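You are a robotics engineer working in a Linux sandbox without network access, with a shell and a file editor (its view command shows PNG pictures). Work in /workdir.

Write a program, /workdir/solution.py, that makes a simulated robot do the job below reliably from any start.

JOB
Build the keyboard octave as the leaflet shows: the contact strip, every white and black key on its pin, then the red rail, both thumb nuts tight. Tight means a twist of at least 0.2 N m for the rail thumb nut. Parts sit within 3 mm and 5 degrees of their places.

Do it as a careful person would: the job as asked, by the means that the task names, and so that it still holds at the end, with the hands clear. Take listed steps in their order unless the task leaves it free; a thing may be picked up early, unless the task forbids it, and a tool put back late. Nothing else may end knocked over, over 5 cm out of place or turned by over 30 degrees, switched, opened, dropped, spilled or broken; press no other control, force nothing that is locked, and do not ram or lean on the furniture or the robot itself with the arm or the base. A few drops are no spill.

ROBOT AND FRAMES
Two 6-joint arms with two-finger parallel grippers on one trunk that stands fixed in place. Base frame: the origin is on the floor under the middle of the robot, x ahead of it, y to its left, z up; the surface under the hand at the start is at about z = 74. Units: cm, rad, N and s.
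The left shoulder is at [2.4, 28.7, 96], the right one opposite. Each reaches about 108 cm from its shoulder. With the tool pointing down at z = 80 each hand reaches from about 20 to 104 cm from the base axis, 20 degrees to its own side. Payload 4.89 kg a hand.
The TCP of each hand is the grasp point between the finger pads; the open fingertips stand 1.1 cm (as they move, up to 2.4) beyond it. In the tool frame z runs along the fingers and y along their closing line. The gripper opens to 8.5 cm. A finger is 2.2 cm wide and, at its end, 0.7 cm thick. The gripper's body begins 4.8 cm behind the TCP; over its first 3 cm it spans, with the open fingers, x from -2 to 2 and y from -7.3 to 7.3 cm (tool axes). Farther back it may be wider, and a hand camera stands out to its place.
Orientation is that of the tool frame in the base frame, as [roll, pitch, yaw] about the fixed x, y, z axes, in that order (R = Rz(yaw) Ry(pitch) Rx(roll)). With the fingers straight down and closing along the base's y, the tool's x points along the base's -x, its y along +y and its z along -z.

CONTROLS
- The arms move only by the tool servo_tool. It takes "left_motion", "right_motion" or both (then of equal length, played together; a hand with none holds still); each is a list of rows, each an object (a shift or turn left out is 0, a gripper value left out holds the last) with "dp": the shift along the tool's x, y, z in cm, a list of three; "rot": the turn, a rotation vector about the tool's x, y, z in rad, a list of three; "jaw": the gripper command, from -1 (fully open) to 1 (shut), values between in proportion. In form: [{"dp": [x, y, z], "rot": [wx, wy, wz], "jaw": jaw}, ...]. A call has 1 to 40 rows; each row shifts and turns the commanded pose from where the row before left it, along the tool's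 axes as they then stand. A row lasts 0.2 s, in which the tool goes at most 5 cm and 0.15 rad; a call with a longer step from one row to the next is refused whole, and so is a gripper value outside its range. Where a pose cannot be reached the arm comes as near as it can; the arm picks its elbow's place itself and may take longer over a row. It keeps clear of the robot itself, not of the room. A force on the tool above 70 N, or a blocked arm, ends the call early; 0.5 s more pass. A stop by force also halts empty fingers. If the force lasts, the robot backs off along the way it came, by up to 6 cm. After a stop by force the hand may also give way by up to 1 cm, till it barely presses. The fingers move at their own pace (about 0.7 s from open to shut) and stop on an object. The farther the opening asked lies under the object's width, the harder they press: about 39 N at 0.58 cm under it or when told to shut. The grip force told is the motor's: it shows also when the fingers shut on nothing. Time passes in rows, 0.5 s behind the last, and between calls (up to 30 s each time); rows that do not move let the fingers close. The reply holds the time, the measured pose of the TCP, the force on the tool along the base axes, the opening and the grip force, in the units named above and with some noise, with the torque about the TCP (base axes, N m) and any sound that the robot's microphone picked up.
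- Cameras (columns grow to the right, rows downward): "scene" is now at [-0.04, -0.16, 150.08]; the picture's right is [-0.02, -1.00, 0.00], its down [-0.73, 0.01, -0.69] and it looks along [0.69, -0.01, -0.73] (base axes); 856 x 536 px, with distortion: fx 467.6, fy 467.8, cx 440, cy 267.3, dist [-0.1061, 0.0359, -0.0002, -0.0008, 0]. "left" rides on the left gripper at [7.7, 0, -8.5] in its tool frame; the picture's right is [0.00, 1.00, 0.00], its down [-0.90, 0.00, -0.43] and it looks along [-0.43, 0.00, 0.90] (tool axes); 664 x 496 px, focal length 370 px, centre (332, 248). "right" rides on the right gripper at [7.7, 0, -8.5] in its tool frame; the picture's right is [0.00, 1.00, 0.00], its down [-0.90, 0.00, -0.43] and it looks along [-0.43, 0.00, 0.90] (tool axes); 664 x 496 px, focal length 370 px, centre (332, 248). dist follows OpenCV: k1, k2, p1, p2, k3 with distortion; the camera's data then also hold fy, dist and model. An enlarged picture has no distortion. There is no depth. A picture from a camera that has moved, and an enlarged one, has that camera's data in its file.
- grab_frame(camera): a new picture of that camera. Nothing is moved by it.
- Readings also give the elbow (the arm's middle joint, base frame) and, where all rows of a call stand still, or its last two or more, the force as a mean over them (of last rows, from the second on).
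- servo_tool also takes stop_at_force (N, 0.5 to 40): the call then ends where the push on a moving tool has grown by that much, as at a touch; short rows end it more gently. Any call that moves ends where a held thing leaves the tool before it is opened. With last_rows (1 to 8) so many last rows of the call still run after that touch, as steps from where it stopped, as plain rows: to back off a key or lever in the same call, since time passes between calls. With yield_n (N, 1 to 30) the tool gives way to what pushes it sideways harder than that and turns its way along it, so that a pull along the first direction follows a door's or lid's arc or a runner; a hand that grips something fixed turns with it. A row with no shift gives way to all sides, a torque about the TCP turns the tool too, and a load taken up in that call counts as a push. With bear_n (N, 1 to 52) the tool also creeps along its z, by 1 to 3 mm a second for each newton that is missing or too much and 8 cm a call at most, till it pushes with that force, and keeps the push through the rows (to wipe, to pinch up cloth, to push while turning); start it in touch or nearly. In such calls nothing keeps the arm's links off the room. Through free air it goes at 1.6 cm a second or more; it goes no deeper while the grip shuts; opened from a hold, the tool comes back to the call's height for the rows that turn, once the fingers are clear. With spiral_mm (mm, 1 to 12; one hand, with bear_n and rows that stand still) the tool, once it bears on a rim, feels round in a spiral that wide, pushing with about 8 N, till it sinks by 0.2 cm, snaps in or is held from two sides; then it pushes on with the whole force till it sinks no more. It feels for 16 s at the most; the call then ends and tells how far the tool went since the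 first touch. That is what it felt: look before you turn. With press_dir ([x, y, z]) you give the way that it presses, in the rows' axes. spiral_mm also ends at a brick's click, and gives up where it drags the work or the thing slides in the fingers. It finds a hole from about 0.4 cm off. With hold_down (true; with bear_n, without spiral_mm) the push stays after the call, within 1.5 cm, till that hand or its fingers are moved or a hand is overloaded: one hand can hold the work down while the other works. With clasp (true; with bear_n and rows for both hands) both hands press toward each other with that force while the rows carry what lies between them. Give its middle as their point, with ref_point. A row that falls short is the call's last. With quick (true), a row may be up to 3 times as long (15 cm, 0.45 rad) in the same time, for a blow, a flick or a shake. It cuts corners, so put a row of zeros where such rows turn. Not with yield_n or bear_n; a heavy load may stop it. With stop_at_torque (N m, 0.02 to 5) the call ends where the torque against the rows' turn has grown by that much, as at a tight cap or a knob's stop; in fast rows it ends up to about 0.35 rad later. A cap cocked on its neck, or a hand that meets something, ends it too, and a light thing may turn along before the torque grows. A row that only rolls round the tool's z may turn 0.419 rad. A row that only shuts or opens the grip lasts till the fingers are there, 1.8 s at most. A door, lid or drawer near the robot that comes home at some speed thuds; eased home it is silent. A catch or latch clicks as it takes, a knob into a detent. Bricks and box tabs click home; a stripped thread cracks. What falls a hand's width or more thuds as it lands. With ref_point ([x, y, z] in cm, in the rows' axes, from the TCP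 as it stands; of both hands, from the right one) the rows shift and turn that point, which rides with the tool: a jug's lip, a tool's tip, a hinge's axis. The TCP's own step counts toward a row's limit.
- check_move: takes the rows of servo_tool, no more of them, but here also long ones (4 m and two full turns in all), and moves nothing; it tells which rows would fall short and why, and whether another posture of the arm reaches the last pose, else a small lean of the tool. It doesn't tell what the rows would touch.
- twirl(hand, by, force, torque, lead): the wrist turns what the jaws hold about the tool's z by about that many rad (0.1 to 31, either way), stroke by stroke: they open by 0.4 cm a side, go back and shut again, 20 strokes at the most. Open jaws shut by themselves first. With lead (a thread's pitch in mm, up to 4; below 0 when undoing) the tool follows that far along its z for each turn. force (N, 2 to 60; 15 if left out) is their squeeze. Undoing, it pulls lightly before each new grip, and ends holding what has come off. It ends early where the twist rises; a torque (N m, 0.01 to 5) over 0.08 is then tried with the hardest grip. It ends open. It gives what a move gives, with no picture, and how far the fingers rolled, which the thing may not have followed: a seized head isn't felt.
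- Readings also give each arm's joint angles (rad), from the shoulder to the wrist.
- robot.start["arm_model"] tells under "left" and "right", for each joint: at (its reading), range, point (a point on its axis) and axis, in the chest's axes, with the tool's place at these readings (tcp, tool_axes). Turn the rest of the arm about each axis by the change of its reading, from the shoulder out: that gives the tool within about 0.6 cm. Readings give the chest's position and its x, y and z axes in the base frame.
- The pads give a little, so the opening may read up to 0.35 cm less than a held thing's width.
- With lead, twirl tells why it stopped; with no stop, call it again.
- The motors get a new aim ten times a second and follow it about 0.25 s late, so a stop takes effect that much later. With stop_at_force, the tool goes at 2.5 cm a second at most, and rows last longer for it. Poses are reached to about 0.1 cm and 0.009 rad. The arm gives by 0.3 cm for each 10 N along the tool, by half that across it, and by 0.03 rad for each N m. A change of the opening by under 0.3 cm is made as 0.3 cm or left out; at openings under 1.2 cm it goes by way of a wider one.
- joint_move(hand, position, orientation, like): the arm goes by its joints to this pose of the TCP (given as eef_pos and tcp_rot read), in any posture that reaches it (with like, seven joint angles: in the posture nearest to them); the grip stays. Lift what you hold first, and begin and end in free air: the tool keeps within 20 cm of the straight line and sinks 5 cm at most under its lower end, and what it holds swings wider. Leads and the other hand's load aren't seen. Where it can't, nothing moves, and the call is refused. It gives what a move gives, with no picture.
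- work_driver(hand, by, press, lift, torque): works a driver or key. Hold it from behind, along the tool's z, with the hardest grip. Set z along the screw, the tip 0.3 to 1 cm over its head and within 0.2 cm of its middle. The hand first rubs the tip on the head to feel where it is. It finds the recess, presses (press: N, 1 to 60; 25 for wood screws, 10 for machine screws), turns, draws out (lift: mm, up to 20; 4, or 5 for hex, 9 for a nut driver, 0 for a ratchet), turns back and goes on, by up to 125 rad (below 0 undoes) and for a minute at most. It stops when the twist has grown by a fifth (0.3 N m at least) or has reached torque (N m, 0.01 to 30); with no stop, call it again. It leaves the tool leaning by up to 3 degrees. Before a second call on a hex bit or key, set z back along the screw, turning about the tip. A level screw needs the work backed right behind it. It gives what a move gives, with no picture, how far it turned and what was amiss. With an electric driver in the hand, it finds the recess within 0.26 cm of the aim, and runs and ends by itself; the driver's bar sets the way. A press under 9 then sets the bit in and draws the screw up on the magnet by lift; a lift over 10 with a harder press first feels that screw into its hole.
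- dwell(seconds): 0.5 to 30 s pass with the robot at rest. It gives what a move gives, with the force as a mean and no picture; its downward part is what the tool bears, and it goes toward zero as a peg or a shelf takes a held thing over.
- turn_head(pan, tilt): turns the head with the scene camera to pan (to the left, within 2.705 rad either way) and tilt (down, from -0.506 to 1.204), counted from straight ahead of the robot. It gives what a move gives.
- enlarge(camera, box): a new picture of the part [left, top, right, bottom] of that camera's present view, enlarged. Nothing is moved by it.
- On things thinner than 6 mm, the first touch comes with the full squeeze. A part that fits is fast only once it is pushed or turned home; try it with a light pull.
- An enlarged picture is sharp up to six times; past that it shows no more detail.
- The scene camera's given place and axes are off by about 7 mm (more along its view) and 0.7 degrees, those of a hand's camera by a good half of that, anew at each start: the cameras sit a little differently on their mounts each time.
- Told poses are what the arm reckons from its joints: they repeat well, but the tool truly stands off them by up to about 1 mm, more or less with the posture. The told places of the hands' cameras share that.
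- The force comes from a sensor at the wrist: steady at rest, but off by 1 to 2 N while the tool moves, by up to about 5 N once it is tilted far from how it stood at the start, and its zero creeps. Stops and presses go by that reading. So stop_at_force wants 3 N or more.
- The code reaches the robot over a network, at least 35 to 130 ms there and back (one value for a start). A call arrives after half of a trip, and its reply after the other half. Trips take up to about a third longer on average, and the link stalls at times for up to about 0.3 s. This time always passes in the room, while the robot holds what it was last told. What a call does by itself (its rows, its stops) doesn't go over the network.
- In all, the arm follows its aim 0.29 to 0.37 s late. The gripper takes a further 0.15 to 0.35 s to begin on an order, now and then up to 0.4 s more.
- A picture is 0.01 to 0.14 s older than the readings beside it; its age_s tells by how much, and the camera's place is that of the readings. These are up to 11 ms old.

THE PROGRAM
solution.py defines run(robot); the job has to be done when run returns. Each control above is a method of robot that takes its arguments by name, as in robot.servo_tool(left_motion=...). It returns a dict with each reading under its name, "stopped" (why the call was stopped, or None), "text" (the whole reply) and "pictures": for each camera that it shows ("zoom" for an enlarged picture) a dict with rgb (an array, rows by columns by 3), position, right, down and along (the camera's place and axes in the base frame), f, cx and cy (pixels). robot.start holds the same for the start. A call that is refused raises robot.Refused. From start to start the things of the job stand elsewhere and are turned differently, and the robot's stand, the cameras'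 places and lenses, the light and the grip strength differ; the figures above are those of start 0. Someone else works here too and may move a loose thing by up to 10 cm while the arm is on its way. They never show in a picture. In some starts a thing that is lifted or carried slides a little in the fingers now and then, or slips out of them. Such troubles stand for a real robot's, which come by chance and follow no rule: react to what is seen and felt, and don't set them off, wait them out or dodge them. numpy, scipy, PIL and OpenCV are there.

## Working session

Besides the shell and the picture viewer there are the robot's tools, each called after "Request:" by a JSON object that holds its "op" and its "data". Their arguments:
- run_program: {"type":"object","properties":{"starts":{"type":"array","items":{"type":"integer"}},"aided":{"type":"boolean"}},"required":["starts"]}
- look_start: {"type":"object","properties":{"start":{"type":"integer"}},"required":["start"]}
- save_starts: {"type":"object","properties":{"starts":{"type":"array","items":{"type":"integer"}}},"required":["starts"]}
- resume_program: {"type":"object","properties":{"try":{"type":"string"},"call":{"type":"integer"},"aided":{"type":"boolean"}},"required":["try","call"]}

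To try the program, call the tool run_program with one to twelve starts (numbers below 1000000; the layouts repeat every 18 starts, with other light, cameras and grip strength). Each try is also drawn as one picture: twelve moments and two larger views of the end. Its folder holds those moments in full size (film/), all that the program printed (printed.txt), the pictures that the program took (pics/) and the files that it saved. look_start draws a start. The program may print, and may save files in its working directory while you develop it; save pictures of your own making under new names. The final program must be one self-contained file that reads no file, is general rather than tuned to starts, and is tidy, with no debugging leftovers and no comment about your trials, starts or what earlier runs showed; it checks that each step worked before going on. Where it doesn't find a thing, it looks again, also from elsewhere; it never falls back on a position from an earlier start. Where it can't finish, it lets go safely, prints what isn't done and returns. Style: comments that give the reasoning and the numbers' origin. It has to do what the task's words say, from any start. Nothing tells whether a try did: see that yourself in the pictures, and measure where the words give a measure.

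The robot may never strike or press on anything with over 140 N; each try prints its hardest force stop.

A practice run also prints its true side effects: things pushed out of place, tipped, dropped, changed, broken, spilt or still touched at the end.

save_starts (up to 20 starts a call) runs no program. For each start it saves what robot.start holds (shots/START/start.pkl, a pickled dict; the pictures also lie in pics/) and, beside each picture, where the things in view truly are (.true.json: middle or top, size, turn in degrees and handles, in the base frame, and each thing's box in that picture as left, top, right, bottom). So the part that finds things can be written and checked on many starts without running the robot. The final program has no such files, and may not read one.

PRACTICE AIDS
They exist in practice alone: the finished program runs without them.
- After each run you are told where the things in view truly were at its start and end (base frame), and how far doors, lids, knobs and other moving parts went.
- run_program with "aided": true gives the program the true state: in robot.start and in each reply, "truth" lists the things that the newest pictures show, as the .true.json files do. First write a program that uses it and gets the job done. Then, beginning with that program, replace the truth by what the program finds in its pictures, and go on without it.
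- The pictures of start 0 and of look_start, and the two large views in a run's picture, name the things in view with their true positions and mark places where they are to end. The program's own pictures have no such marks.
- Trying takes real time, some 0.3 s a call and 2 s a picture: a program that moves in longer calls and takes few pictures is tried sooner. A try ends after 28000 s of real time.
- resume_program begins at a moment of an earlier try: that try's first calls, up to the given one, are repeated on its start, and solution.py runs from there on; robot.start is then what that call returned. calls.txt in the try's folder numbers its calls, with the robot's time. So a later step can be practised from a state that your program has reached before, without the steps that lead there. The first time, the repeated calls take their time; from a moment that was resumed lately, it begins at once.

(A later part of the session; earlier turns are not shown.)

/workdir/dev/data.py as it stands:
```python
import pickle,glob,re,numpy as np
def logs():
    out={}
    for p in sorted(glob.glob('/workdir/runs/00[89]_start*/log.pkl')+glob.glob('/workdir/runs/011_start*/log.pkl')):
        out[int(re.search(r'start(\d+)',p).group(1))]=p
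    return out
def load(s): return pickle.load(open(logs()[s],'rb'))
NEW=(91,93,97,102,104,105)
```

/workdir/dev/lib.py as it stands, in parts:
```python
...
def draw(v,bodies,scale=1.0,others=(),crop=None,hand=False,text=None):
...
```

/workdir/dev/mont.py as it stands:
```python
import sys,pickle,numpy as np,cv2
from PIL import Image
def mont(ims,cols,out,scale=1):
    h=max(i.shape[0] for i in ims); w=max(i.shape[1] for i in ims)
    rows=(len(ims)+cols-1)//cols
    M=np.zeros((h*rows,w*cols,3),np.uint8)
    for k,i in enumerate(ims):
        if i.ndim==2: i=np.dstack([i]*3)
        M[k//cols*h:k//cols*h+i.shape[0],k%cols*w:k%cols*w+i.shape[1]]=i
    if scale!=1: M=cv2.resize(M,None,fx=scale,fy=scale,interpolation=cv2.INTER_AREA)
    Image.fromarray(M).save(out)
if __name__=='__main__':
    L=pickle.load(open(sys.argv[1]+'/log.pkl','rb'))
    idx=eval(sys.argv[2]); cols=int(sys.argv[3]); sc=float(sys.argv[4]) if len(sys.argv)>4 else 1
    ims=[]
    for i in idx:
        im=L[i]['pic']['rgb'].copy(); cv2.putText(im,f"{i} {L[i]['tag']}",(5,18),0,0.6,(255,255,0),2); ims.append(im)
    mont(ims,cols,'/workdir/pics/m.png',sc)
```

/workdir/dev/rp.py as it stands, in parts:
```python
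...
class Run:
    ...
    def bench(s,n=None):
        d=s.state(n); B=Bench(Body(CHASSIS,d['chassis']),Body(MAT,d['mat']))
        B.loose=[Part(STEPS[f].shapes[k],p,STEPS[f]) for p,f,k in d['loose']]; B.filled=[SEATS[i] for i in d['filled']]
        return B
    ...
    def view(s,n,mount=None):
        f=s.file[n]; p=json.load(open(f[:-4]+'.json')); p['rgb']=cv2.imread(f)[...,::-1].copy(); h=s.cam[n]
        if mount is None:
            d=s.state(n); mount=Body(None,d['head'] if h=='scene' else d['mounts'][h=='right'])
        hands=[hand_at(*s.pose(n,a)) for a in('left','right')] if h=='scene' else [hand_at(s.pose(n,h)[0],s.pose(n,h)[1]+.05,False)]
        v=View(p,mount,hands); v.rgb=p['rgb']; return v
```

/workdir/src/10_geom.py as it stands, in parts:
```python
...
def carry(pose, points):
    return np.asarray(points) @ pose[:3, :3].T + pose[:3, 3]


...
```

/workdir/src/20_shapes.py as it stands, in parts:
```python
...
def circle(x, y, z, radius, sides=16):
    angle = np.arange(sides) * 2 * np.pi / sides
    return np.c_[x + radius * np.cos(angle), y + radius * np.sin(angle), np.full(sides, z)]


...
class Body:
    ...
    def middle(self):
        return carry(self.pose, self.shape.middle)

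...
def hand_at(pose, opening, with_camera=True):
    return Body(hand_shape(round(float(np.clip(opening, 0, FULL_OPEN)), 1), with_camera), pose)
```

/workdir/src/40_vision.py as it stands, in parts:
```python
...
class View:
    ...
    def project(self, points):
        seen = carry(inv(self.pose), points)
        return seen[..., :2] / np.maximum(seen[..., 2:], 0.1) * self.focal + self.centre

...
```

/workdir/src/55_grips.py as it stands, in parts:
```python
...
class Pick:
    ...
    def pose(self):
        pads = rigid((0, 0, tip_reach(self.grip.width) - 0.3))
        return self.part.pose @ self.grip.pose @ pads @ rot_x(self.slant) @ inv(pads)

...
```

View /tmp/a.png

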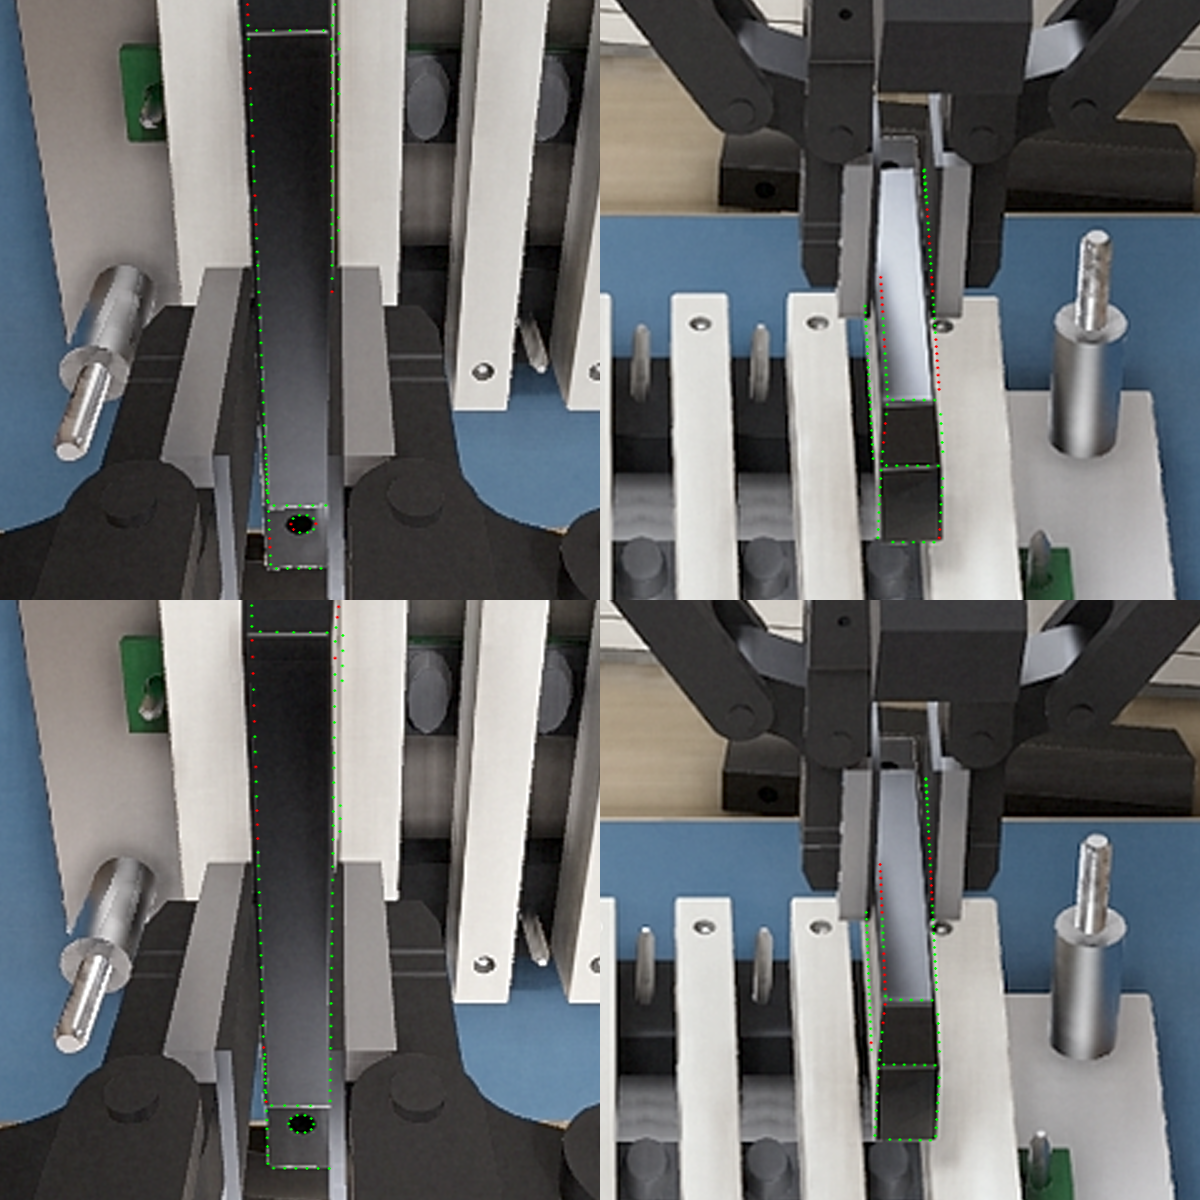

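```bash
cd /workdir; for s in 14 18 37 41 3; do echo "== $s"; awk '/ take /{g=$0; sub(/.* [lr] x/,"x",g)} /\] insert /{printf "\n%s %s %s %s | %s :", $4,$5,$6,$7,g} /  load /{printf " %s",$NF} /pressed/{printf " P%s",$NF}' runs/016_start$s/trace.txt | sed 's/tilt//g; s/ fl0//; s/ pl0.60//' | cut -c1-150; echo; done
```

```text
== 14

contact strip [1.7 0. | x0.0 z0.06 lean0.15 sl0.00 w2.00 : 10 10 P0.49
white key B [ | x1.0 z1.05 lean0.00 sl0.00 w1.66 :
white key E [0. | x1.0 z1.05 lean0.00 sl0.00 w1.66 : 1 1 P0.03
white key A [ | x1.0 z1.05 lean0.00 sl0.00 w1.09 : 1 0 P0.11
white key B [ | x-0.6 z1.20 lean0.15 sl0.00 w1.66 : 1 0 P0.03
white key G [ | x1.0 z1.05 lean0.00 sl0.00 w1.09 : 1 1 P0.12
white key D [0. | x1.0 z1.05 lean0.00 sl0.00 w1.09 : 1 1 P0.05
white key F [0. | x1.0 z1.05 lean0.00 sl0.00 w1.66 : 1 1 P0.11
white key C [0. | x1.0 z1.05 lean0.00 sl0.00 w1.66 : 1 1 P0.04
black key A sharp | x-0.0 z2.15 lean0.00 sl0.00 w1.10 : 3 4 3 3 3 3 3 3 3 3 3 2
black key A sharp | x-0.0 z2.15 lean0.00 sl0.00 w1.10 : 1 1 P0.15
black key G sharp | x-0.0 z2.15 lean0.00 sl0.00 w1.10 : 2 1 P0.12
black key F sharp | x-1.6 z2.15 lean0.00 sl0.00 w1.10 : 0 0 P0.12
black key C sharp | x-0.0 z2.15 lean0.00 sl0.00 w1.10 : 0 1 1 0 P0.04

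== 18

contact strip [1.7 0. | x0.0 z-0.10 lean0.00 sl0.00 w2.00 : 7 6 P0.55
white key A [ | x1.0 z1.05 lean0.00 sl0.00 w1.09 : 0 1 P0.06
white key E [0. | x1.0 z1.05 lean0.00 sl0.00 w1.66 : 4 2 P0.06
white key B [ | x-0.6 z1.05 lean0.00 sl0.00 w1.66 : 0 1 P0.06
white key G [ | x1.0 z1.05 lean0.00 sl0.00 w1.09 : 0 0 P0.05
white key D [0. | x1.0 z1.05 lean0.00 sl0.00 w1.09 : 1 1 P0.07
white key F [0. | x1.0 z1.05 lean0.00 sl0.00 w1.66 : 0 0 1 1 P0.08
white key C [0. | x1.0 z1.05 lean0.00 sl0.00 w1.66 : 0 0 P0.06
black key A sharp | x-0.0 z2.15 lean0.00 sl0.00 w1.10 : 2 2 1 1 1 1 P0.06
black key G sharp | x-0.0 z2.15 lean0.00 sl0.00 w1.10 : 0
black key C sharp | x-0.0 z2.15 lean0.00 sl0.00 w1.10 : 4 3 3 3 P0.06
black key G sharp | x-0.0 z2.15 lean0.00 sl0.00 w1.10 : 2 2 2 2 2 2 2 2 P0.06
black key F sharp | x-0.0 z2.15 lean0.00 sl0.00 w1.10 : 0 1 P0.05
black key D sharp | x-0.0 z2.15 lean0.00 sl0.00 w1.10 : 4 4 4 3 2 0 0 0 0 1 P0.07
rail [6.5 0. 2.85] | x0.0 z0.31 lean0.15 sl0.00 w2.20 : 0 1 P0.08
right thumb nut [ | x0.0 z0.20 lean0.00 sl0.00 w2.52 : 2 2 P-0.09
left thumb nut [ | x0.0 z0.50 lean0.30 sl0.00 w2.52 : 0 0 P0.59 P0.05

== 37

contact strip [1.7 0. | x0.0 z-0.10 lean0.00 sl0.00 w2.00 : 0 0 P0.68
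white key E [0. | x1.0 z1.05 lean0.00 sl0.00 w1.66 : 0 0 P0.23
white key A [ | x1.0 z1.05 lean0.00 sl0.00 w1.09 : 1 1 P0.22
white key B [ | x1.0 z1.05 lean0.00 sl0.00 w1.66 : 1 1 P0.22
white key F [0. | x1.0 z1.05 lean0.00 sl0.00 w1.66 : 1 0 P0.22
white key D [0. | x1.0 z1.05 lean0.00 sl0.00 w1.09 : 1 0 1 1 P0.21
white key C [0. | x1.0 z1.05 lean0.00 sl0.00 w1.66 : 0 0 P0.21
white key G [ | x1.0 z1.05 lean0.00 sl0.00 w1.09 : 3 0 P0.21
black key A sharp | x-0.0 z2.15 lean0.00 sl0.00 w1.10 : 4 4 4 3 3 3 3 3 P0.23
black key G sharp | x-0.1 z2.31 lean0.15 sl0.00 w1.10 : 5 4 4 4 4 4 4 4 4 3 3 3
black key G sharp | x-0.0 z2.15 lean0.00 sl0.00 w1.10 : 3 3 3 3 3 3 3 3 P0.22
black key F sharp | x-1.7 z2.31 lean0.15 sl0.00 w1.10 : 2 2 2 2 P0.21
black key D sharp | x-1.9 z2.45 lean0.30 sl0.00 w1.10 : 0 0 P0.20
black key C sharp | x-0.0 z2.15 lean0.00 sl0.00 w1.10 : 5 4 4 3 3 3 3 3 3 2 2 2
black key C sharp | x-0.0 z2.15 lean0.00 sl0.00 w1.10 : 4 3 3 3 P0.21
rail [6.5 0. 2.85] | x0.0 z0.15 lean0.00 sl0.00 w2.20 : 1
rail [6.5 0. 2.85] | x0.0 z0.15 lean0.00 sl0.00 w2.20 : 0 1 P0.23
right thumb nut [ | x0.0 z0.36 lean0.15 sl0.00 w2.52 : 2 0 P0.80
left thumb nut [ | x0.0 z0.20 lean0.00 sl0.00 w2.52 : 0 0 P0.82

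== 41

contact strip [1.7 0. | x0.0 z-0.10 lean0.00 sl0.00 w2.00 : 10 10 P0.71
white key E [0. | x1.0 z1.05 lean0.00 sl0.00 w1.66 : 0 0 P0.21
white key A [ | x1.0 z1.05 lean0.00 sl0.00 w1.09 : 1 0 P0.20
white key B [ | x1.0 z1.05 lean0.00 sl0.00 w1.66 : 1 1 P0.19
white key G [ | x1.0 z1.05 lean0.00 sl0.00 w1.09 : 0 0 P0.21
white key F [0. | x1.0 z1.20 lean0.15 sl0.00 w1.66 : 1 0 P0.17
white key D [0. | x1.0 z1.05 lean0.00 sl0.00 w1.09 : 1 1 P0.20
white key C [0. | x1.0 z1.05 lean0.00 sl0.00 w1.66 : 0 0 P0.21
black key A sharp | x-0.1 z2.31 lean0.15 sl0.12 w1.10 : 4 4 4 3 3 3 3 3 P0.19
black key G sharp | x-1.7 z2.31 lean0.15 sl0.00 w1.10 : 2 2 2 2 2 1 P0.19
black key F sharp | x-0.0 z2.15 lean0.00 sl0.00 w1.10 : 2 2 2 2 2 2 2 2 P0.20
black key D sharp | x-0.0 z2.15 lean0.00 sl0.00 w1.10 : 1
black key D sharp | x-0.0 z2.15 lean0.00 sl0.00 w1.10 : 1 1 P0.22
black key C sharp | x-0.0 z2.15 lean0.00 sl0.00 w1.10 : 3 3 P0.19
rail [6.5 0. 2.85] | x-0.0 z0.46 lean0.30 sl0.00 w2.20 : 0 0 P0.22
right thumb nut [ | x0.0 z0.50 lean0.30 sl0.00 w2.52 : 1 0 0 3 3 1 0 0 0 3 3 1 Pinf
right thumb nut [ | x0.0 z0.50 lean0.00 sl0.00 w2.52 : 177 177 P0.06
left thumb nut [ | x0.0 z0.50 lean0.30 sl0.00 w2.52 : 0 0 P0.65 P0.20

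== 3

contact strip [1.7 0. | x0.0 z-0.10 lean0.00 sl0.00 w2.00 : 1 0 P0.51
white key A [ | x1.0 z1.05 lean0.00 sl0.00 w1.09 : 1 1 P0.01
white key E [0. | x1.0 z1.05 lean0.00 sl0.00 w1.66 : 2 1 P0.03
white key G [ | x1.0 z1.05 lean0.00 sl0.00 w1.09 : 1 1 P0.04
white key B [ | x1.0 z1.05 lean0.00 sl0.00 w1.66 : 1 0 P0.05
white key F [0. | x1.0 z1.05 lean0.00 sl0.00 w1.66 : 1 1 P0.03
white key D [0. | x1.0 z1.05 lean0.00 sl0.00 w1.09 : 2 2 P0.04
white key C [0. | x1.0 z1.05 lean0.00 sl0.00 w1.66 : 0 1 P0.03
black key A sharp | x-0.0 z2.15 lean0.00 sl0.00 w1.10 : 2 2 P0.02
black key G sharp | x-0.0 z2.15 lean0.00 sl0.00 w1.10 : 1 1 P0.02
black key F sharp | x-0.0 z2.15 lean0.00 sl0.00 w1.10 : 3 4 4 3 3 3 P0.01
black key D sharp | x-1.6 z2.15 lean0.00 sl0.00 w1.10 : 2 1 1 1 P0.00
```

```bash
cd /workdir; grep -l spiral runs/*/printed.txt; grep -h -E "^(spiral|push|left|right)" $(grep -l spiral runs/*/printed.txt) | cut -c1-330; grep -h " bench" runs/016_*/trace.txt runs/014_*/trace.txt | cut -c1-200; sed -n '/insert right thumb/,$p' runs/016_start41/trace.txt | sed -E 's/stopped .*(\[[^]]*\] \[[^]]*\])$/stop \1/' | cut -c1-230 | head -24
```

```text
runs/015_start0/printed.txt
left [82.78 -1.08 80.01] 2.0
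spiral (0, 0) -> [-0.58  0.22 -1.89] [9.5, -4.4, 3.9] 18.5s open 2.05 |  | ["left joints allow a turn about the tool's z of: [4.887, -1.047]", 'the left tool went since the first touch: [-0.56, 0.22, 0.0]']
push (0, 0) 12 False [ 0.08  0.   -0.94] [0.9, 0.5, 5.5]
push (0.1, 0) 12 False [ 0.13  0.   -0.91] [-1.1, 1.1, 4.9]
push (-0.1, 0) 12 False [-0.06  0.01 -0.99] [-1.0, 1.0, 7.0]
push (0, 0.1) 12 False [ 0.03 -0.02 -1.01] [-1.5, 0.7, 5.2]
push (0, -0.1) 12 False [ 0.05  0.   -0.95] [-0.6, 1.8, 5.9]
push (0.17, 0) 12 False [ 0.15  0.02 -1.01] [-3.8, 0.9, 5.4]
push (-0.17, 0) 12 True [-0.14  0.03 -0.66] [1.1, -0.2, 0.2]
push (0, 0.17) 12 False [ 0.01  0.12 -0.97] [-1.7, 1.1, 5.5]
push (0, -0.17) 12 False [ 0.04 -0.19 -0.64] [-3.7, 1.7, 11.1]
spiral (0.25, 0) -> [ 0.05  0.11 -1.38] [-0.5, -1.2, 1.4] 5.9s open 2.00 | stopped in row 2 (left hand): it sank and bears again, or is held from two sides; the commanded pose is now the measured one | ["left joints allow a turn about the tool's z of: [4.887, -1.047]", 'the left tool went since the first touch: [-0.29, 0.09, -0.
spiral (0, -0.25) -> [-0.18 -0.03 -1.9 ] [-0.9, 0.3, 2.3] 6.4s open 2.00 | stopped in row 2 (left hand): it sank and bears again, or is held from two sides; the commanded pose is now the measured one | ["left joints allow a turn about the tool's z of: [4.887, -1.047]", 'the left tool went since the first touch: [-0.2, 0.2, -1.31
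spiral (-0.3, 0.2) -> [-0.26 -0.02 -1.65] [-0.6, -0.1, 0.1] 7.5s open 2.00 | stopped in row 2 (left hand): it sank and bears again, or is held from two sides; the commanded pose is now the measured one | ["left joints allow a turn about the tool's z of: [4.887, -1.047]", 'the left tool went since the first touch: [0.03, -0.19, -
[22 38] bench [85.93 -0.94 75.6 ] 0.001 [82.94 -1.85 75.  ] [array([-0.14, -0.22,  0.01, -0.49, -0.24,  0.09]), array([ 0.52, -0.19,  0.31, -0.04,  0.47, -0.07])]
[22 38] bench [80.85 -0.99 75.64] 0.000 [78.78 -0.95 75.04] [array([ 0.05, -0.44, -0.88, -0.01, -0.16, -0.28]), array([-0.25, -0.1 ,  0.27,  0.03,  0.07,  0.12])]
[22 36] bench [81.1   4.12 75.66] -0.002 [79.16  4.2  75.06] [array([-0.24,  0.11,  0.21,  0.26,  0.5 , -0.12]), array([ 0.08, -0.37,  0.12, -0.19, -0.19,  0.4 ])]
[22 35] bench [80.93 13.97 75.51] -0.004 [78.83 13.76 74.91] [array([-0.32,  0.4 , -0.  , -0.21,  0.6 , -0.02]), array([-0.22, -0.  , -0.24,  0.1 ,  0.09, -0.05])]
[22 36] bench [86.04  9.17 75.58] -0.002 [83.86  8.16 74.98] [array([-0.14,  0.26,  0.02, -0.2 , -0.2 ,  0.45]), array([-0.25,  0.15, -0.17, -0.07, -0.24,  0.18])]
[22 37] bench [81.03 -1.11 75.59] -0.003 [78.84 -1.28 74.99] [array([-0.42,  0.13,  0.96,  0.05, -0.14,  0.02]), array([-0.27, -0.19,  1.05, -0.06,  0.03, -0.13])]
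[22 38] bench [81.08 13.91 75.5 ] -0.003 [78.7  13.74 74.9 ] [array([ 0.28,  0.03, -0.3 , -0.17,  0.19, -0.23]), array([-0.18, -0.59,  0.35, -0.13, -0.23,  0.12])]
[22 37] bench [85.91  9.   75.74] 0.000 [83.61  8.99 75.14] [array([ 0.15,  0.21, -0.22, -0.26, -0.2 ,  0.05]), array([-0.01, -0.41, -0.15,  0.33,  0.29, -0.23])]
[466 835] insert right thumb nut [  6.5  -10.     3.75]
[469 838]   load [ 0.1   0.15 -0.15  0.04 -0.61  0.  ] ev [0.6  0.   0.91 0.92] REL [-0.14 -0.    3.1  -0.16 -0.73  0.14] ch [86.02  9.11] 0.1 open 2.59 92.2, -1.1, 83.3] yaw-87.0 tilt1
[471 843]    stop [91.88, -1.07, 82.74] [0.6, -0.9, -1.0]
[474 845]   load [-0.79  0.15  0.43  0.    3.6  -0.  ] ev [0.81 0.   0.9  0.91] REL [-0.83 -0.04  1.1   0.19  4.17  0.14] ch [86.05  9.11] 0.0 open 2.59 92.5, -1.1, 80.7] yaw-86.0 tilt0
[477 847]   load [-0.41  0.16  0.11  0.04  2.38  0.  ] ev [0.68 0.   0.89 0.93] REL [-0.43 -0.    1.3   0.12  3.07  0.23] ch [86.02  9.1 ] 0.0 open 2.59 92.4, -1.1, 81.2] yaw-86.0 tilt0
[479 851]    stop [92.16, -1.01, 83.34] [0.5, -0.1, -0.2]
[481 851]   load [-0.09  0.18 -0.04  0.    1.07 -0.  ] ev [0.68 0.   0.9  0.92] REL [ 0.27  0.06  1.25  0.08 -1.21 -0.19] ch [86.07  9.12] -0.0 open 2.59 92.8, -1.0, 81.3] yaw-86.0 tilt3
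[484 852]   load [-0.56  0.19  0.25 -0.    0.07  0.  ] ev [0.67 0.   0.92 0.93] REL [-0.23  0.07  2.36  0.08 -2.21 -0.22] ch [86.07  9.1 ] -0.0 open 2.59 92.8, -1.0, 82.2] yaw-86.0 tilt3
[486 856]    stop [92.49, -1.01, 83.33] [0.4, 0.0, -0.2]
[488 856]   load [-0.04  0.15 -0.04 -0.01  0.69 -0.  ] ev [0.7  0.   0.89 0.93] REL [ 0.57  0.04  1.21 -0.37  0.41  0.27] ch [86.05  9.09] -0.1 open 2.59 93.1, -1.0, 81.3] yaw-86.0 tilt1
[491 858]   load [ 0.11  0.19 -0.18 -0.   -0.03 -0.  ] ev [0.59 0.   0.91 0.92] REL [ 0.72  0.06  2.03  0.09 -0.26  0.28] ch [86.04  9.12] -0.1 open 2.59 93.1, -1.0, 82.2] yaw-86.0 tilt0
[493 863]    stop [91.79, -1.13, 82.74] [1.2, 0.0, -0.3]
[496 864]   load [-0.81  0.1   0.41  0.02  4.81  0.  ] ev [0.86 0.   0.91 0.93] REL [-0.84 -0.05  1.07  0.33  4.7  -0.09] ch [86.01  9.06] -0.2 open 2.56 92.4, -1.1, 80.7] yaw-84.0 tilt0
[499 866]   load [-0.31  0.2   0.12  0.04  3.04  0.  ] ev [0.66 0.   0.9  0.91] REL [-0.34 -0.01  1.22  0.12  2.92  0.55] ch [85.97  9.1 ] -0.3 open 2.56 92.3, -1.2, 81.2] yaw-84.0 tilt0
[501 870]    stop [92.1, -1.15, 83.34] [1.0, -0.2, -0.7]
[503 870]   load [-0.09  0.14 -0.04  0.03  1.42 -0.  ] ev [0.71 0.   0.92 0.89] REL [ 0.37 -0.03  1.25  0.12 -1.37 -0.11] ch [85.99  9.06] -0.4 open 2.56 92.8, -1.2, 81.3] yaw-84.0 tilt3
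[506 872]   load [ 0.11  0.12 -0.16  0.01  0.61 -0.  ] ev [0.67 0.   0.91 0.9 ] REL [ 0.56 -0.03  1.96  0.09 -2.18 -0.01] ch [86.    9.04] -0.5 open 2.56 92.8, -1.2, 82.1] yaw-84.0 tilt3
[508 876]    stop [91.54, -1.07, 83.31] [0.8, -0.1, -0.1]
[510 876]   load [ 0.25  0.17 -0.25 -0.   -0.24 -0.  ] ev [0.68 0.   0.9  0.88] REL [ 0.07  0.05  1.   -0.31 -1.27 -0.22] ch [85.97  9.06] -0.3 open 2.56 92.2, -1.1, 81.3] yaw-84.0 tilt1
[515 886]   pressed inf
[515 886] recover
[520 893]   chassis [85.97  9.06]
[520 893] state saved; filled 14
[520 893] survey thumb nut
```

```bash
cd /workdir; export OMP_NUM_THREADS=1; sed -n '174,235p' runs/016_start14/trace.txt | sed -E 's/stopped (.{60}).*(\[[^]]*\] \[[^]]*\])$/stop \1 \2/' | cut -c1-200; cat > dev/tmp.py <<'E'
exec(open('/workdir/dev/lib.py').read())
R=Run('016_start14'); print([(n,R.cam[n]) for n in R.file if 415<n<470])
ims=[]
for n in (419,435):
    v=R.view(n); B=R.bench(n); p=min(B.loose,key=lambda p:-p.middle[0]); P,o=R.pose(n+2,'right')
    im=draw(v,[p],1.0,hand=False)
    for u in v.project(carry(P,hand_at(P,o,False).shape.points)): cv2.circle(im,tuple(u.astype(int)),1,(255,255,0),-1)
    ims.append(im); print(P.round(2))
mont(ims,2,'/tmp/a.png')
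E
python dev/tmp.py
```

```text
[417 768] take black key0 [103.15  -9.01  74.51] h83 r90 p0 r x-1.3 z3.72 lean-0.00 fl0 sl0.00 pl0.60 w7.55
[421 783]   took: refit [-0.01 -0.   -0.07  0.04 -0.42 -0.02] open 7.24 off [ 0.22  0.08 -0.04  0.01 -0.02 -0.32] true loose black  [103.3, -9.3, 74.6] yaw118.0 tilt91
[422 784]    stop stopped in row 3 (right hand): the held thing left the tool; [104.18, -10.53, 78.97] [-1.8, -0.4, 1.6]
[422 784] recover
[427 793]   chassis [85.94 -0.94]
[427 793] state saved; filled 11
[427 793] survey black key
[431 801] inspect black key [103.06  -9.1 ] -> [('black key0 [103.52 -10.67  74.48] h79 r90 p-0', 'true loose black  [103.7, -10.8, 74.6] yaw143.0 tilt90')]
[431 801]  missing [0, 0, 0, 0, 0] mat [83.92 -0.98 74.98]
[431 801] state saved; filled 11
[433 809] take black key0 [103.52 -10.67  74.48] h79 r90 p-0 r x-1.3 z3.72 lean-0.00 fl0 sl0.00 pl0.60 w7.55
[437 823]   took: refit [ 0.01 -0.    0.06  0.02  0.75  0.02] open 7.17 off [ 0.19 -0.   -0.17 -0.19  0.25 -0.35] true loose black  [103.6, -10.9, 74.6] yaw122.0 tilt91
[438 824]    stop stopped in row 3 (right hand): the held thing left the tool; [104.63, -12.24, 78.6] [-1.6, -0.3, 1.2]
[438 824] recover
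[443 833]   chassis [85.94 -0.94]
[443 833] state saved; filled 11
[443 833] survey black key
[447 840] inspect black key [103.57 -10.76] -> [('black key0 [103.84 -11.38  74.48] h74 r90 p-0', 'true loose black  [103.8, -11.5, 74.6] yaw137.0 tilt90')]
[447 840]  missing [0, 0, 0, 0, 0] mat [83.92 -0.98 74.98]
[447 840] state saved; filled 11
[449 847] take black key0 [103.05 -29.39  76.1 ] h156 r0 p8 r x0.6 z2.60 lean-0.45 fl0 sl0.00 pl0.60 w1.10
[453 860]   took: refit [-0.07 -0.11 -0.    0.02 -0.    0.2 ] open 1.08 off [ 0.02 -0.01  0.04  0.29 -0.11  0.06] true loose black  [103.2, -29.4, 76.2] yaw65.0 tilt9
[454 861] put_down right
[456 872]    stop stopped in row 18 (right hand): the force on the tool change [75.49, -15.03, 79.72] [-0.5, 0.7, 0.1]
[458 874] state saved; filled 11
[458 874] survey black key
[462 878] inspect black key [ 73.88 -15.03] -> [('black key0 [ 73.77 -14.85  76.43] h-1 r0 p0', 'true loose black  [73.9, -14.9, 76.5] yaw-91.0 tilt0')]
[462 878]  missing [0, 0, 0, 0, 0] mat [83.92 -0.98 74.98]
[462 878] state saved; filled 11
[462 878] take black key0 [ 73.77 -14.85  76.43] h-1 r0 p0 l x-0.0 z2.15 lean0.00 fl0 sl0.00 pl0.60 w1.10
[467 893]   took: refit [ 0.01 -0.06 -0.    0.01  0.04 -0.12] open 1.08 off [ 0.02  0.09 -0.04  0.05 -0.16 -0.15] true loose black  [73.9, -14.9, 76.6] yaw-91.0 tilt1
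[468 895] insert black key C sharp [2.45 5.89 1.  ]
[471 899]   load [ 0.22 -0.06 -0.13  0.27 -0.56  0.21] ev [0.85 0.84 0.98 0.67] REL [ 0.27 -0.    3.65  0.52 -0.56 -0.25] ch [85.97 -1.02] 0.0 open 1.08 [88.6, 4.9, 81.9] yaw-90.0 tilt0
[473 903]    stop stopped in row 10 (left hand): the force on the tool changed [88.28, 4.98, 82.89] [0.2, -0.3, 1.1]
[475 903]   load [ 0.13 -0.07 -0.18  0.01 -0.09  0.25] ev [0.96 0.71 0.97 0.66] REL [-0.07 -0.01  1.55 -0.48  0.83  0.2 ] ch [85.96 -1.01] 0.0 open 1.08 [88.3, 4.9, 79.9] yaw-90.0 tilt1
[478 905]   load [ 0.07 -0.06 -0.1   0.11 -0.05  0.22] ev [0.98 0.74 0.95 0.66] REL [-0.13  0.    2.54 -0.38  0.75  0.21] ch [85.97 -1.01] -0.0 open 1.08 [88.3, 4.9, 80.8] yaw-90.0 tilt1
[482 912]   load [ 0.26 -0.05 -0.21  0.26 -1.    0.14] ev [0.99 0.85 0.99 0.65] REL [ 0.16  0.03 -0.02  0.41 -0.83 -0.34] ch [85.99 -1.02] -0.0 open 1.08 [88.5, 4.9, 78.3] yaw-91.0 tilt0
[486 921]    stop stopped in row 14 (left hand): the force on the tool changed [88.29, 4.9, 81.93] [0.5, 0.7, 0.4]
[487 922]   pressed 0.04
[487 922] state saved; filled 12
[489 926] recover
[492 930]   chassis [85.99 -1.02]
[492 930] state saved; filled 12
[492 930] survey black key
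[496 938] inspect black key [103.84 -11.38] -> [('black key0 [103.87 -11.39  74.48] h74 r90 p-0', 'true loose black  [103.8, -11.5, 74.6] yaw137.0 tilt90')]
[496 938]  missing [0, 0, 0, 0, 0] mat [83.92 -0.98 74.98]
[496 938] state saved; filled 12
[498 945] recover
[501 949]   chassis [85.99 -1.02]
[501 949] state saved; filled 12
[501 949] survey black key
[505 957] inspect black key [103.87 -11.39] -> [('black key0 [103.84 -11.37  74.48] h74 r90 p0', 'true loose black  [103.8, -11.5, 74.6] yaw137.0 tilt90')]
[505 957]  missing [0, 0, 0, 0, 0] mat [83.92 -0.98 74.98]
[505 957] state saved; filled 12
[507 963] recover
[510 969]   chassis [85.99 -1.02]
[510 969] state saved; filled 12
[510 969] survey black key
[514 977] inspect black key [103.84 -11.37] -> [('black key0 [103.85 -11.38  74.48] h74 r90 p0', 'true loose black  [103.8, -11.5, 74.6] yaw137.0 tilt90')]
[514 977]  missing [0, 0, 0, 0, 0] mat [83.92 -0.98 74.98]
[514 977] state saved; filled 12
[516 983] recover
[(417, 'scene'), (419, 'right'), (427, 'scene'), (429, 'right'), (431, 'right'), (433, 'scene'), (435, 'right'), (443, 'scene'), (445, 'right'), (447, 'right'), (449, 'scene'), (451, 'right'), (460, 'right'), (462, 'right'), (465, 'left')]
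[[  0.73  -0.13   0.68 104.32]
 [ -0.09  -0.99  -0.09 -10.56]
 [  0.68   0.    -0.73  76.25]
 [  0.     0.     0.     1.  ]]
[[  0.72  -0.17   0.67 104.66]
 [ -0.12  -0.98  -0.12 -12.14]
 [  0.68   0.01  -0.73  76.3 ]
 [  0.     0.     0.     1.  ]]
```

View /tmp/a.png

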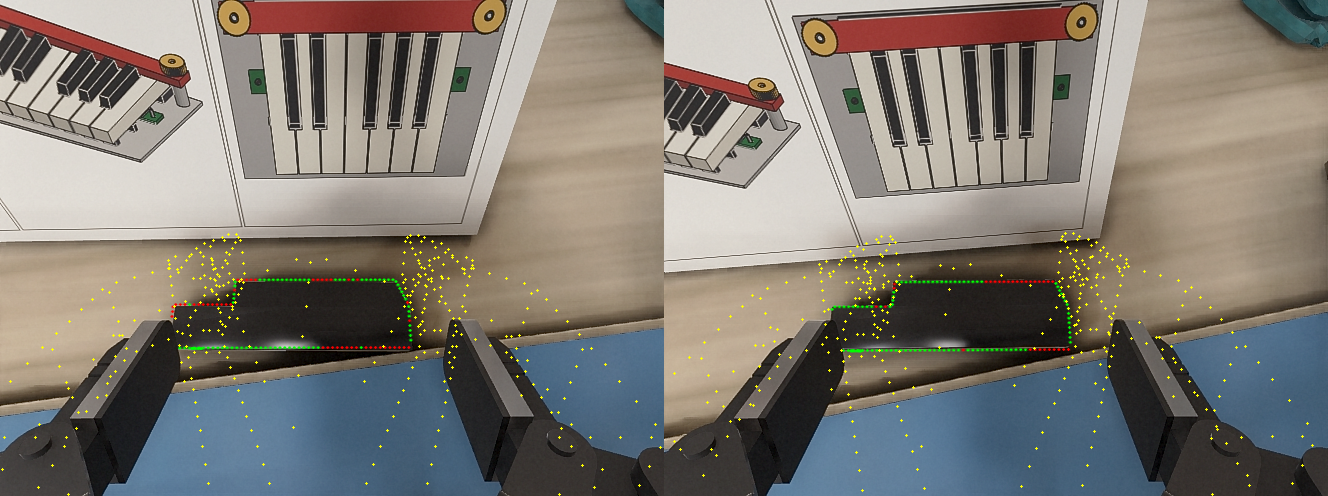

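```bash
cd /workdir; sed -n '168,200p' runs/016_start3/trace.txt | sed -E 's/stopped stopped in (.{60}).*(\[[^]]*\] \[[^]]*\])$/stop \1 \2/' | cut -c1-240; python - <<'E'
import pickle,json,glob
C=pickle.load(open('/workdir/runs/016_start3/calls.pkl','rb'))
for c in C:
    if 418<=c[0]<=440 and c[1]=='servo_tool':
        h='left' if 'left_motion' in c[2] else 'right'; r=c[3]; print(c[0],h,len(c[2][h+'_motion']),c[2].get('stop_at_force'),r[h+'_eef_pos'],r[h+'_force'],r[h+'_grip_width'])
for f in sorted(glob.glob('/workdir/runs/016_start3/pics/*_zoom.json'))[:3]+sorted(glob.glob('/workdir/runs/016_start3/pics/*_scene.json'))[:2]: print(f[-16:],json.load(open(f)))
E
```

```text
[413 862]  missing [0, 0, 0, 0, 0] mat [79.05  4.08 75.03]
[413 862] state saved; filled 11
[413 862] take black key0 [ 69.1  -17.8   76.48] h0 r0 p-0 r x-1.6 z2.15 lean0.00 fl0 sl0.00 pl0.60 w1.10
[417 871]   took: refit [ 0.02  0.02  0.   -0.03 -0.06  0.1 ] open 1.08 off [-0.05 -0.04 -0.01 -0.01 -0.34 -0.37] true loose black  [69.0, -17.9, 76.6] yaw-90.0 tilt2
[418 872] insert black key D sharp [2.45 3.54 1.  ]
[421 877]   load [-0.08  0.05  0.14 -0.46  0.82  0.  ] ev [1.   0.97 0.94 0.88] REL [ 0.15  0.03  3.93 -0.37  1.05  0.17] ch [79.74  4.35] -5.0 open 1.08 [82.6, 7.6, 82.0] yaw-95.0 tilt2
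[423 881]    stop row 8 (right hand): the force on the tool changed by as much [80.93, 7.73, 82.95] [-0.3, 0.4, 2.0]
[425 881]   load [-0.05  0.05  0.12 -0.41  0.98  0.03] ev [1.   0.95 0.91 0.84] REL [ 0.04  0.04  1.89 -0.09  0.3  -0.02] ch [79.75  4.32] -4.9 open 1.08 [82.4, 7.6, 80.0] yaw-95.0 tilt1
[428 883]   load [ 0.03  0.06  0.02 -0.48  0.56  0.01] ev [1.   0.97 0.92 0.89] REL [ 0.1   0.03  2.58 -0.16 -0.24  0.02] ch [79.75  4.33] -4.9 open 1.08 [82.4, 7.6, 80.7] yaw-95.0 tilt1
[432 889]   load [-0.22  0.06  0.24 -0.02  1.19  0.05] ev [0.87 0.82 0.86 0.88] REL [-0.22 -0.    0.31  0.3   0.5   0.04] ch [79.77  4.33] -4.9 open 1.08 [82.3, 7.5, 78.3] yaw-95.0 tilt1
[436 897]    stop row 12 (right hand): the force on the tool changed by as muc [81.06, 7.67, 81.95] [0.2, 0.7, 1.2]
[437 898]   pressed 0.00
[437 898] state saved; filled 12
[439 902] recover
[442 935]   chassis [79.77  4.33]
[442 935] state saved; filled 12
[442 935] survey black key
[446 942] inspect black key [81.49 -2.71] -> [('black key0 [81.17 -2.91 78.08] h-9 r-105 p10', 'true loose black  [81.6, -1.8, 78.1] yaw-95.0 tilt0')]
[446 942]  missing [0, 0, 0, 0, 0] mat [79.05  4.08 75.03]
[446 942] state saved; filled 12
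[448 948] recover
[451 980]   chassis [79.77  4.33]
[451 980] state saved; filled 12
[451 980] survey black key
[455 989] inspect black key [81.17 -2.91] -> [('black key0 [81.56 -2.67 77.6 ] h-5 r-105 p0', 'true loose black  [81.6, -1.8, 78.1] yaw-95.0 tilt0')]
[455 989]  missing [0, 0, 0, 0, 0] mat [79.05  4.08 75.03]
[455 989] state saved; filled 12
[457 995] recover
[460 1027]   chassis [79.77  4.33]
[460 1027] state saved; filled 12
[460 1027] survey black key
[464 1035] inspect black key [81.56 -2.67] -> [('black key0 [80.84 -2.63 77.58] h175 r106 p-0', 'true loose black  [81.6, -1.8, 78.1] yaw-95.0 tilt0')]
[464 1035]  missing [0, 0, 0, 0, 0] mat [79.05  4.08 75.03]
418 right 3 None [67.58, -17.85, 82.51] [0.3, 0.2, 0.0] 1.08
419 right 16 None [81.14, 7.74, 85.0] [0.2, 0.6, 0.1] 1.08
422 right 3 None [80.93, 7.62, 83.23] [-0.2, 0.5, 0.3] 1.08
423 right 17 7 [80.93, 7.73, 82.95] [-0.3, 0.4, 2.0] 1.08
426 right 2 None [80.91, 7.72, 83.74] [-0.1, 1.0, -0.3] 1.08
429 right 2 None [80.84, 7.62, 83.41] [-0.2, 0.8, 0.6] 1.08
430 right 18 7 [80.86, 7.7, 81.25] [-0.1, -0.1, 0.1] 1.08
433 right 1 None [80.86, 7.7, 81.26] [-0.1, 0.0, 0.6] 1.65
434 right 2 None [81.05, 7.68, 83.64] [0.3, 0.6, 0.1] 1.65
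435 right 1 None [81.04, 7.68, 83.63] [0.1, 0.3, 0.2] 0.0
436 right 13 5 [81.06, 7.67, 81.95] [0.2, 0.7, 1.2] 0.0
437 right 2 None [81.06, 7.66, 84.9] [-0.1, 0.2, 0.2] 0.0
438 right 17 None [42.76, -46.81, 100.1] [0.0, 0.5, 0.2] 0.0
cs/005_zoom.json {'position': [0.24, -0.01, 150.56], 'right': [-0.0008, -1.0, 0.0], 'down': [-0.6882, 0.0005, -0.7255], 'along': [0.7255, -0.0006, -0.6882], 'f': 525.7, 'cx': 429.1, 'cy': 247.4, 'age_s': 0.05}
cs/030_zoom.json {'position': [0.24, -0.01, 150.56], 'right': [-0.0008, -1.0, 0.0], 'down': [-0.6882, 0.0005, -0.7255], 'along': [0.7255, -0.0006, -0.6882], 'f': 641.4, 'cx': 468.0, 'cy': 239.8, 'age_s': 0.038}
cs/119_zoom.json {'position': [0.24, -0.0, 150.56], 'right': [-0.0007, -1.0, 0.0], 'down': [-0.6882, 0.0005, -0.7255], 'along': [0.7255, -0.0005, -0.6882], 'f': 2453.1, 'cx': 545.3, 'cy': 363.0, 'age_s': 0.045}
s/000_scene.json {'position': [-0.02, -0.19, 150.12], 'right': [-0.0231, -0.9997, 0.0], 'down': [-0.7242, 0.0168, -0.6894], 'along': [0.6892, -0.016, -0.7244], 'f': 412.2, 'cx': 440.0, 'cy': 267.3, 'fy': 412.4, 'dist': [-0.1061, 0.0359, -0.0002, -0.0008, 0], 'model': 'radial', 'age_s': 0.051}
s/002_scene.json {'position': [0.24, -0.01, 150.56], 'right': [-0.0007, -1.0, 0.0], 'down': [-0.6882, 0.0005, -0.7255], 'along': [0.7255, -0.0005, -0.6882], 'f': 412.2, 'cx': 440.0, 'cy': 267.3, 'fy': 412.4, 'dist': [-0.1061, 0.0359, -0.0002, -0.0008, 0], 'model': 'radial', 'age_s': 0.023}
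```

```bash
cd /workdir; sed -n '126,168p' runs/016_start3/trace.txt | sed -E 's/stopped stopped in (.{60}).*(\[[^]]*\] \[[^]]*\])$/stop \1 \2/' | cut -c1-220; cat runs/016_start3/printed.txt | head -8
```

```text
[333 624] insert black key F sharp [ 2.45 -1.18  1.  ]
[336 629]   load [ 0.07  0.1   0.15 -0.01  0.34  0.12] ev [0.86 1.   0.91 0.95] REL [-0.01  0.06  4.1   0.48  0.23  0.34] ch [81.1   4.13] -0.1 open 1.08 [83.4, 2.8, 82.2] yaw-90.0 tilt3
[338 633]    stop row 8 (right hand): the force on the tool changed by as much [83.42, 2.87, 82.84] [0.5, 0.4, 1.7]
[340 633]   load [ 0.11  0.08  0.1  -0.17  0.29 -0.12] ev [0.98 1.   0.9  0.96] REL [-0.02 -0.    1.74 -0.26  0.12 -0.34] ch [81.11  4.13] -0.1 open 1.08 [83.4, 2.8, 79.9] yaw-90.0 tilt4
[343 635]   load [ 0.08  0.08  0.15 -0.29  0.41 -0.03] ev [0.94 1.   0.9  0.95] REL [-0.01 -0.    2.57 -0.38  0.12 -0.27] ch [81.09  4.12] -0.1 open 1.08 [83.4, 2.8, 80.7] yaw-90.0 tilt4
[345 640]    stop row 8 (right hand): the force on the tool changed by as much [83.45, 2.78, 82.84] [-0.1, 0.5, 1.3]
[347 640]   load [ 0.1   0.07  0.11  0.03  0.43 -0.  ] ev [0.93 0.96 0.9  0.95] REL [ 0.03 -0.04  1.75  0.4   0.21  0.33] ch [81.09  4.1 ] -0.1 open 1.08 [83.5, 2.7, 79.9] yaw-90.0 tilt3
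[350 642]   load [ 0.12  0.09  0.14  0.01  0.39 -0.04] ev [0.93 0.97 0.9  0.95] REL [ 0.01 -0.06  2.56  0.38  0.11  0.29] ch [81.13  4.12] -0.1 open 1.08 [83.5, 2.7, 80.7] yaw-90.0 tilt3
[354 647]   load [ 0.02  0.08  0.24 -0.22  1.03 -0.02] ev [0.94 0.94 0.9  0.95] REL [-0.02  0.1   0.5  -0.31  0.23 -0.15] ch [81.11  4.13] -0.2 open 1.08 [83.5, 2.9, 78.6] yaw-90.0 tilt3
[358 655]    stop row 13 (right hand): the force on the tool changed by as muc [83.49, 2.86, 81.96] [-0.1, 0.5, 1.0]
[359 656]   pressed 0.01
[359 656] state saved; filled 11
[361 660] take black key0 [83.97 -3.09 77.36] h180 r-58 p0 r x-1.3 z3.20 lean-0.00 fl0 sl0.12 pl0.60 w7.45
[365 700]    stop row 1 (right hand): the held thing left the tool; the comman [85.61, -4.58, 80.86] [-0.4, -0.1, 3.8]
[365 700]   ! take the fingers missed a black key
[365 700]   took: refit [ 0.04 -0.   -0.02 -0.    0.06  0.  ] open 0.00 off [ 0.    0.17 -0.98 -0.51  0.17  0.19] true loose black  [81.6, -1.8, 78.1] yaw-95.0 tilt0
[365 700] recover
[370 707]   chassis [79.89  4.38]
[370 707] state saved; filled 11
[370 707] survey black key
[374 715] inspect black key [83.92 -3.08] -> [('black key0 [81.49 -2.71 77.51] h-5 r-108 p0', 'true loose black  [81.6, -1.8, 78.1] yaw-95.0 tilt0')]
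[374 715]  missing [0, 0, 0, 0, 0] mat [79.05  4.08 75.03]
[374 715] state saved; filled 11
[376 721] take black key0 [ 98.37 -22.52  74.56] h-97 r-90 p0 r x-1.3 z3.37 lean0.00 fl0 sl0.00 pl0.60 w7.55
[380 761]   took: refit [-0.03  0.01 -0.08 -0.08 -0.28  0.  ] open 7.19 off [-0.05  0.03 -0.07  0.01 -0.08 -0.26] true loose black  [98.2, -22.3, 74.6] yaw-30.0 tilt90
[381 763] put_down right
[383 770]    stop row 18 (right hand): the force on the tool changed by as muc [67.76, -10.35, 77.18] [0.0, 0.8, 0.0]
[385 773] state saved; filled 11
[385 773] survey black key
[389 779] inspect black key [ 69.04 -11.85] -> [('black key0 [ 68.99 -11.97  75.58] h4 r-90 p-0', 'true loose black  [68.9, -12.1, 75.7] yaw16.0 tilt90')]
[389 779]  missing [0, 0, 0, 0, 0] mat [79.05  4.08 75.03]
[389 779] state saved; filled 11
[391 784] turn_over r x-1.6 z1.45 lean0.00 fl0 sl0.00 pl0.60 w2.90 | l x4.0 z1.05 lean0.00 fl0 sl0.00 pl0.60 w1.10 [ 73.07 -15.92  79.53]
[391 784] take black key0 [ 68.99 -11.97  75.58] h4 r-90 p-0 r x-1.6 z1.45 lean0.00 fl0 sl0.00 pl0.60 w2.90
[395 822]   took: refit [ 0.06  0.   -0.   -0.03 -0.12  0.04] open 2.88 off [-0.04  0.04 -0.08 -0.23  0.07 -0.19] true loose black  [68.9, -12.0, 75.7] yaw-97.0 tilt90
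[397 826] take black key0 [ 73.08 -14.97  80.61] h-0 r-45 p0 l x4.0 z1.05 lean0.00 fl0 sl0.00 pl0.60 w1.10
[401 835]   took: refit [-0.25  0.15 -0.   -0.02  0.   -0.42] open 1.12 off [-0.06 -0.04 -0.01 -0.23  0.04 -0.3 ] true loose black  [72.9, -14.9, 80.5] yaw-90.0 tilt45
[403 838] put_down left
[406 848]    stop row 18 (left hand): the force on the tool changed by as much [73.02, -17.92, 78.58] [-0.7, -0.1, 0.4]
[408 852] state saved; filled 11
[408 852] survey black key
[413 862] inspect black key [ 69.02 -17.94] -> [('black key0 [ 69.1  -17.8   76.48] h0 r0 p-0', 'true loose black  [69.0, -17.9, 76.5] yaw-90.0 tilt0')]
[413 862]  missing [0, 0, 0, 0, 0] mat [79.05  4.08 75.03]
Setback: something is in the way of a white key
Setback: the fingers missed a black key
Setback: no part can be gripped as it lies
Setback: no part can be gripped as it lies
Setback: no part can be gripped as it lies
Setback: no part can be gripped as it lies
Setback: no part can be gripped as it lies
Setback: no part can be gripped as it lies
```

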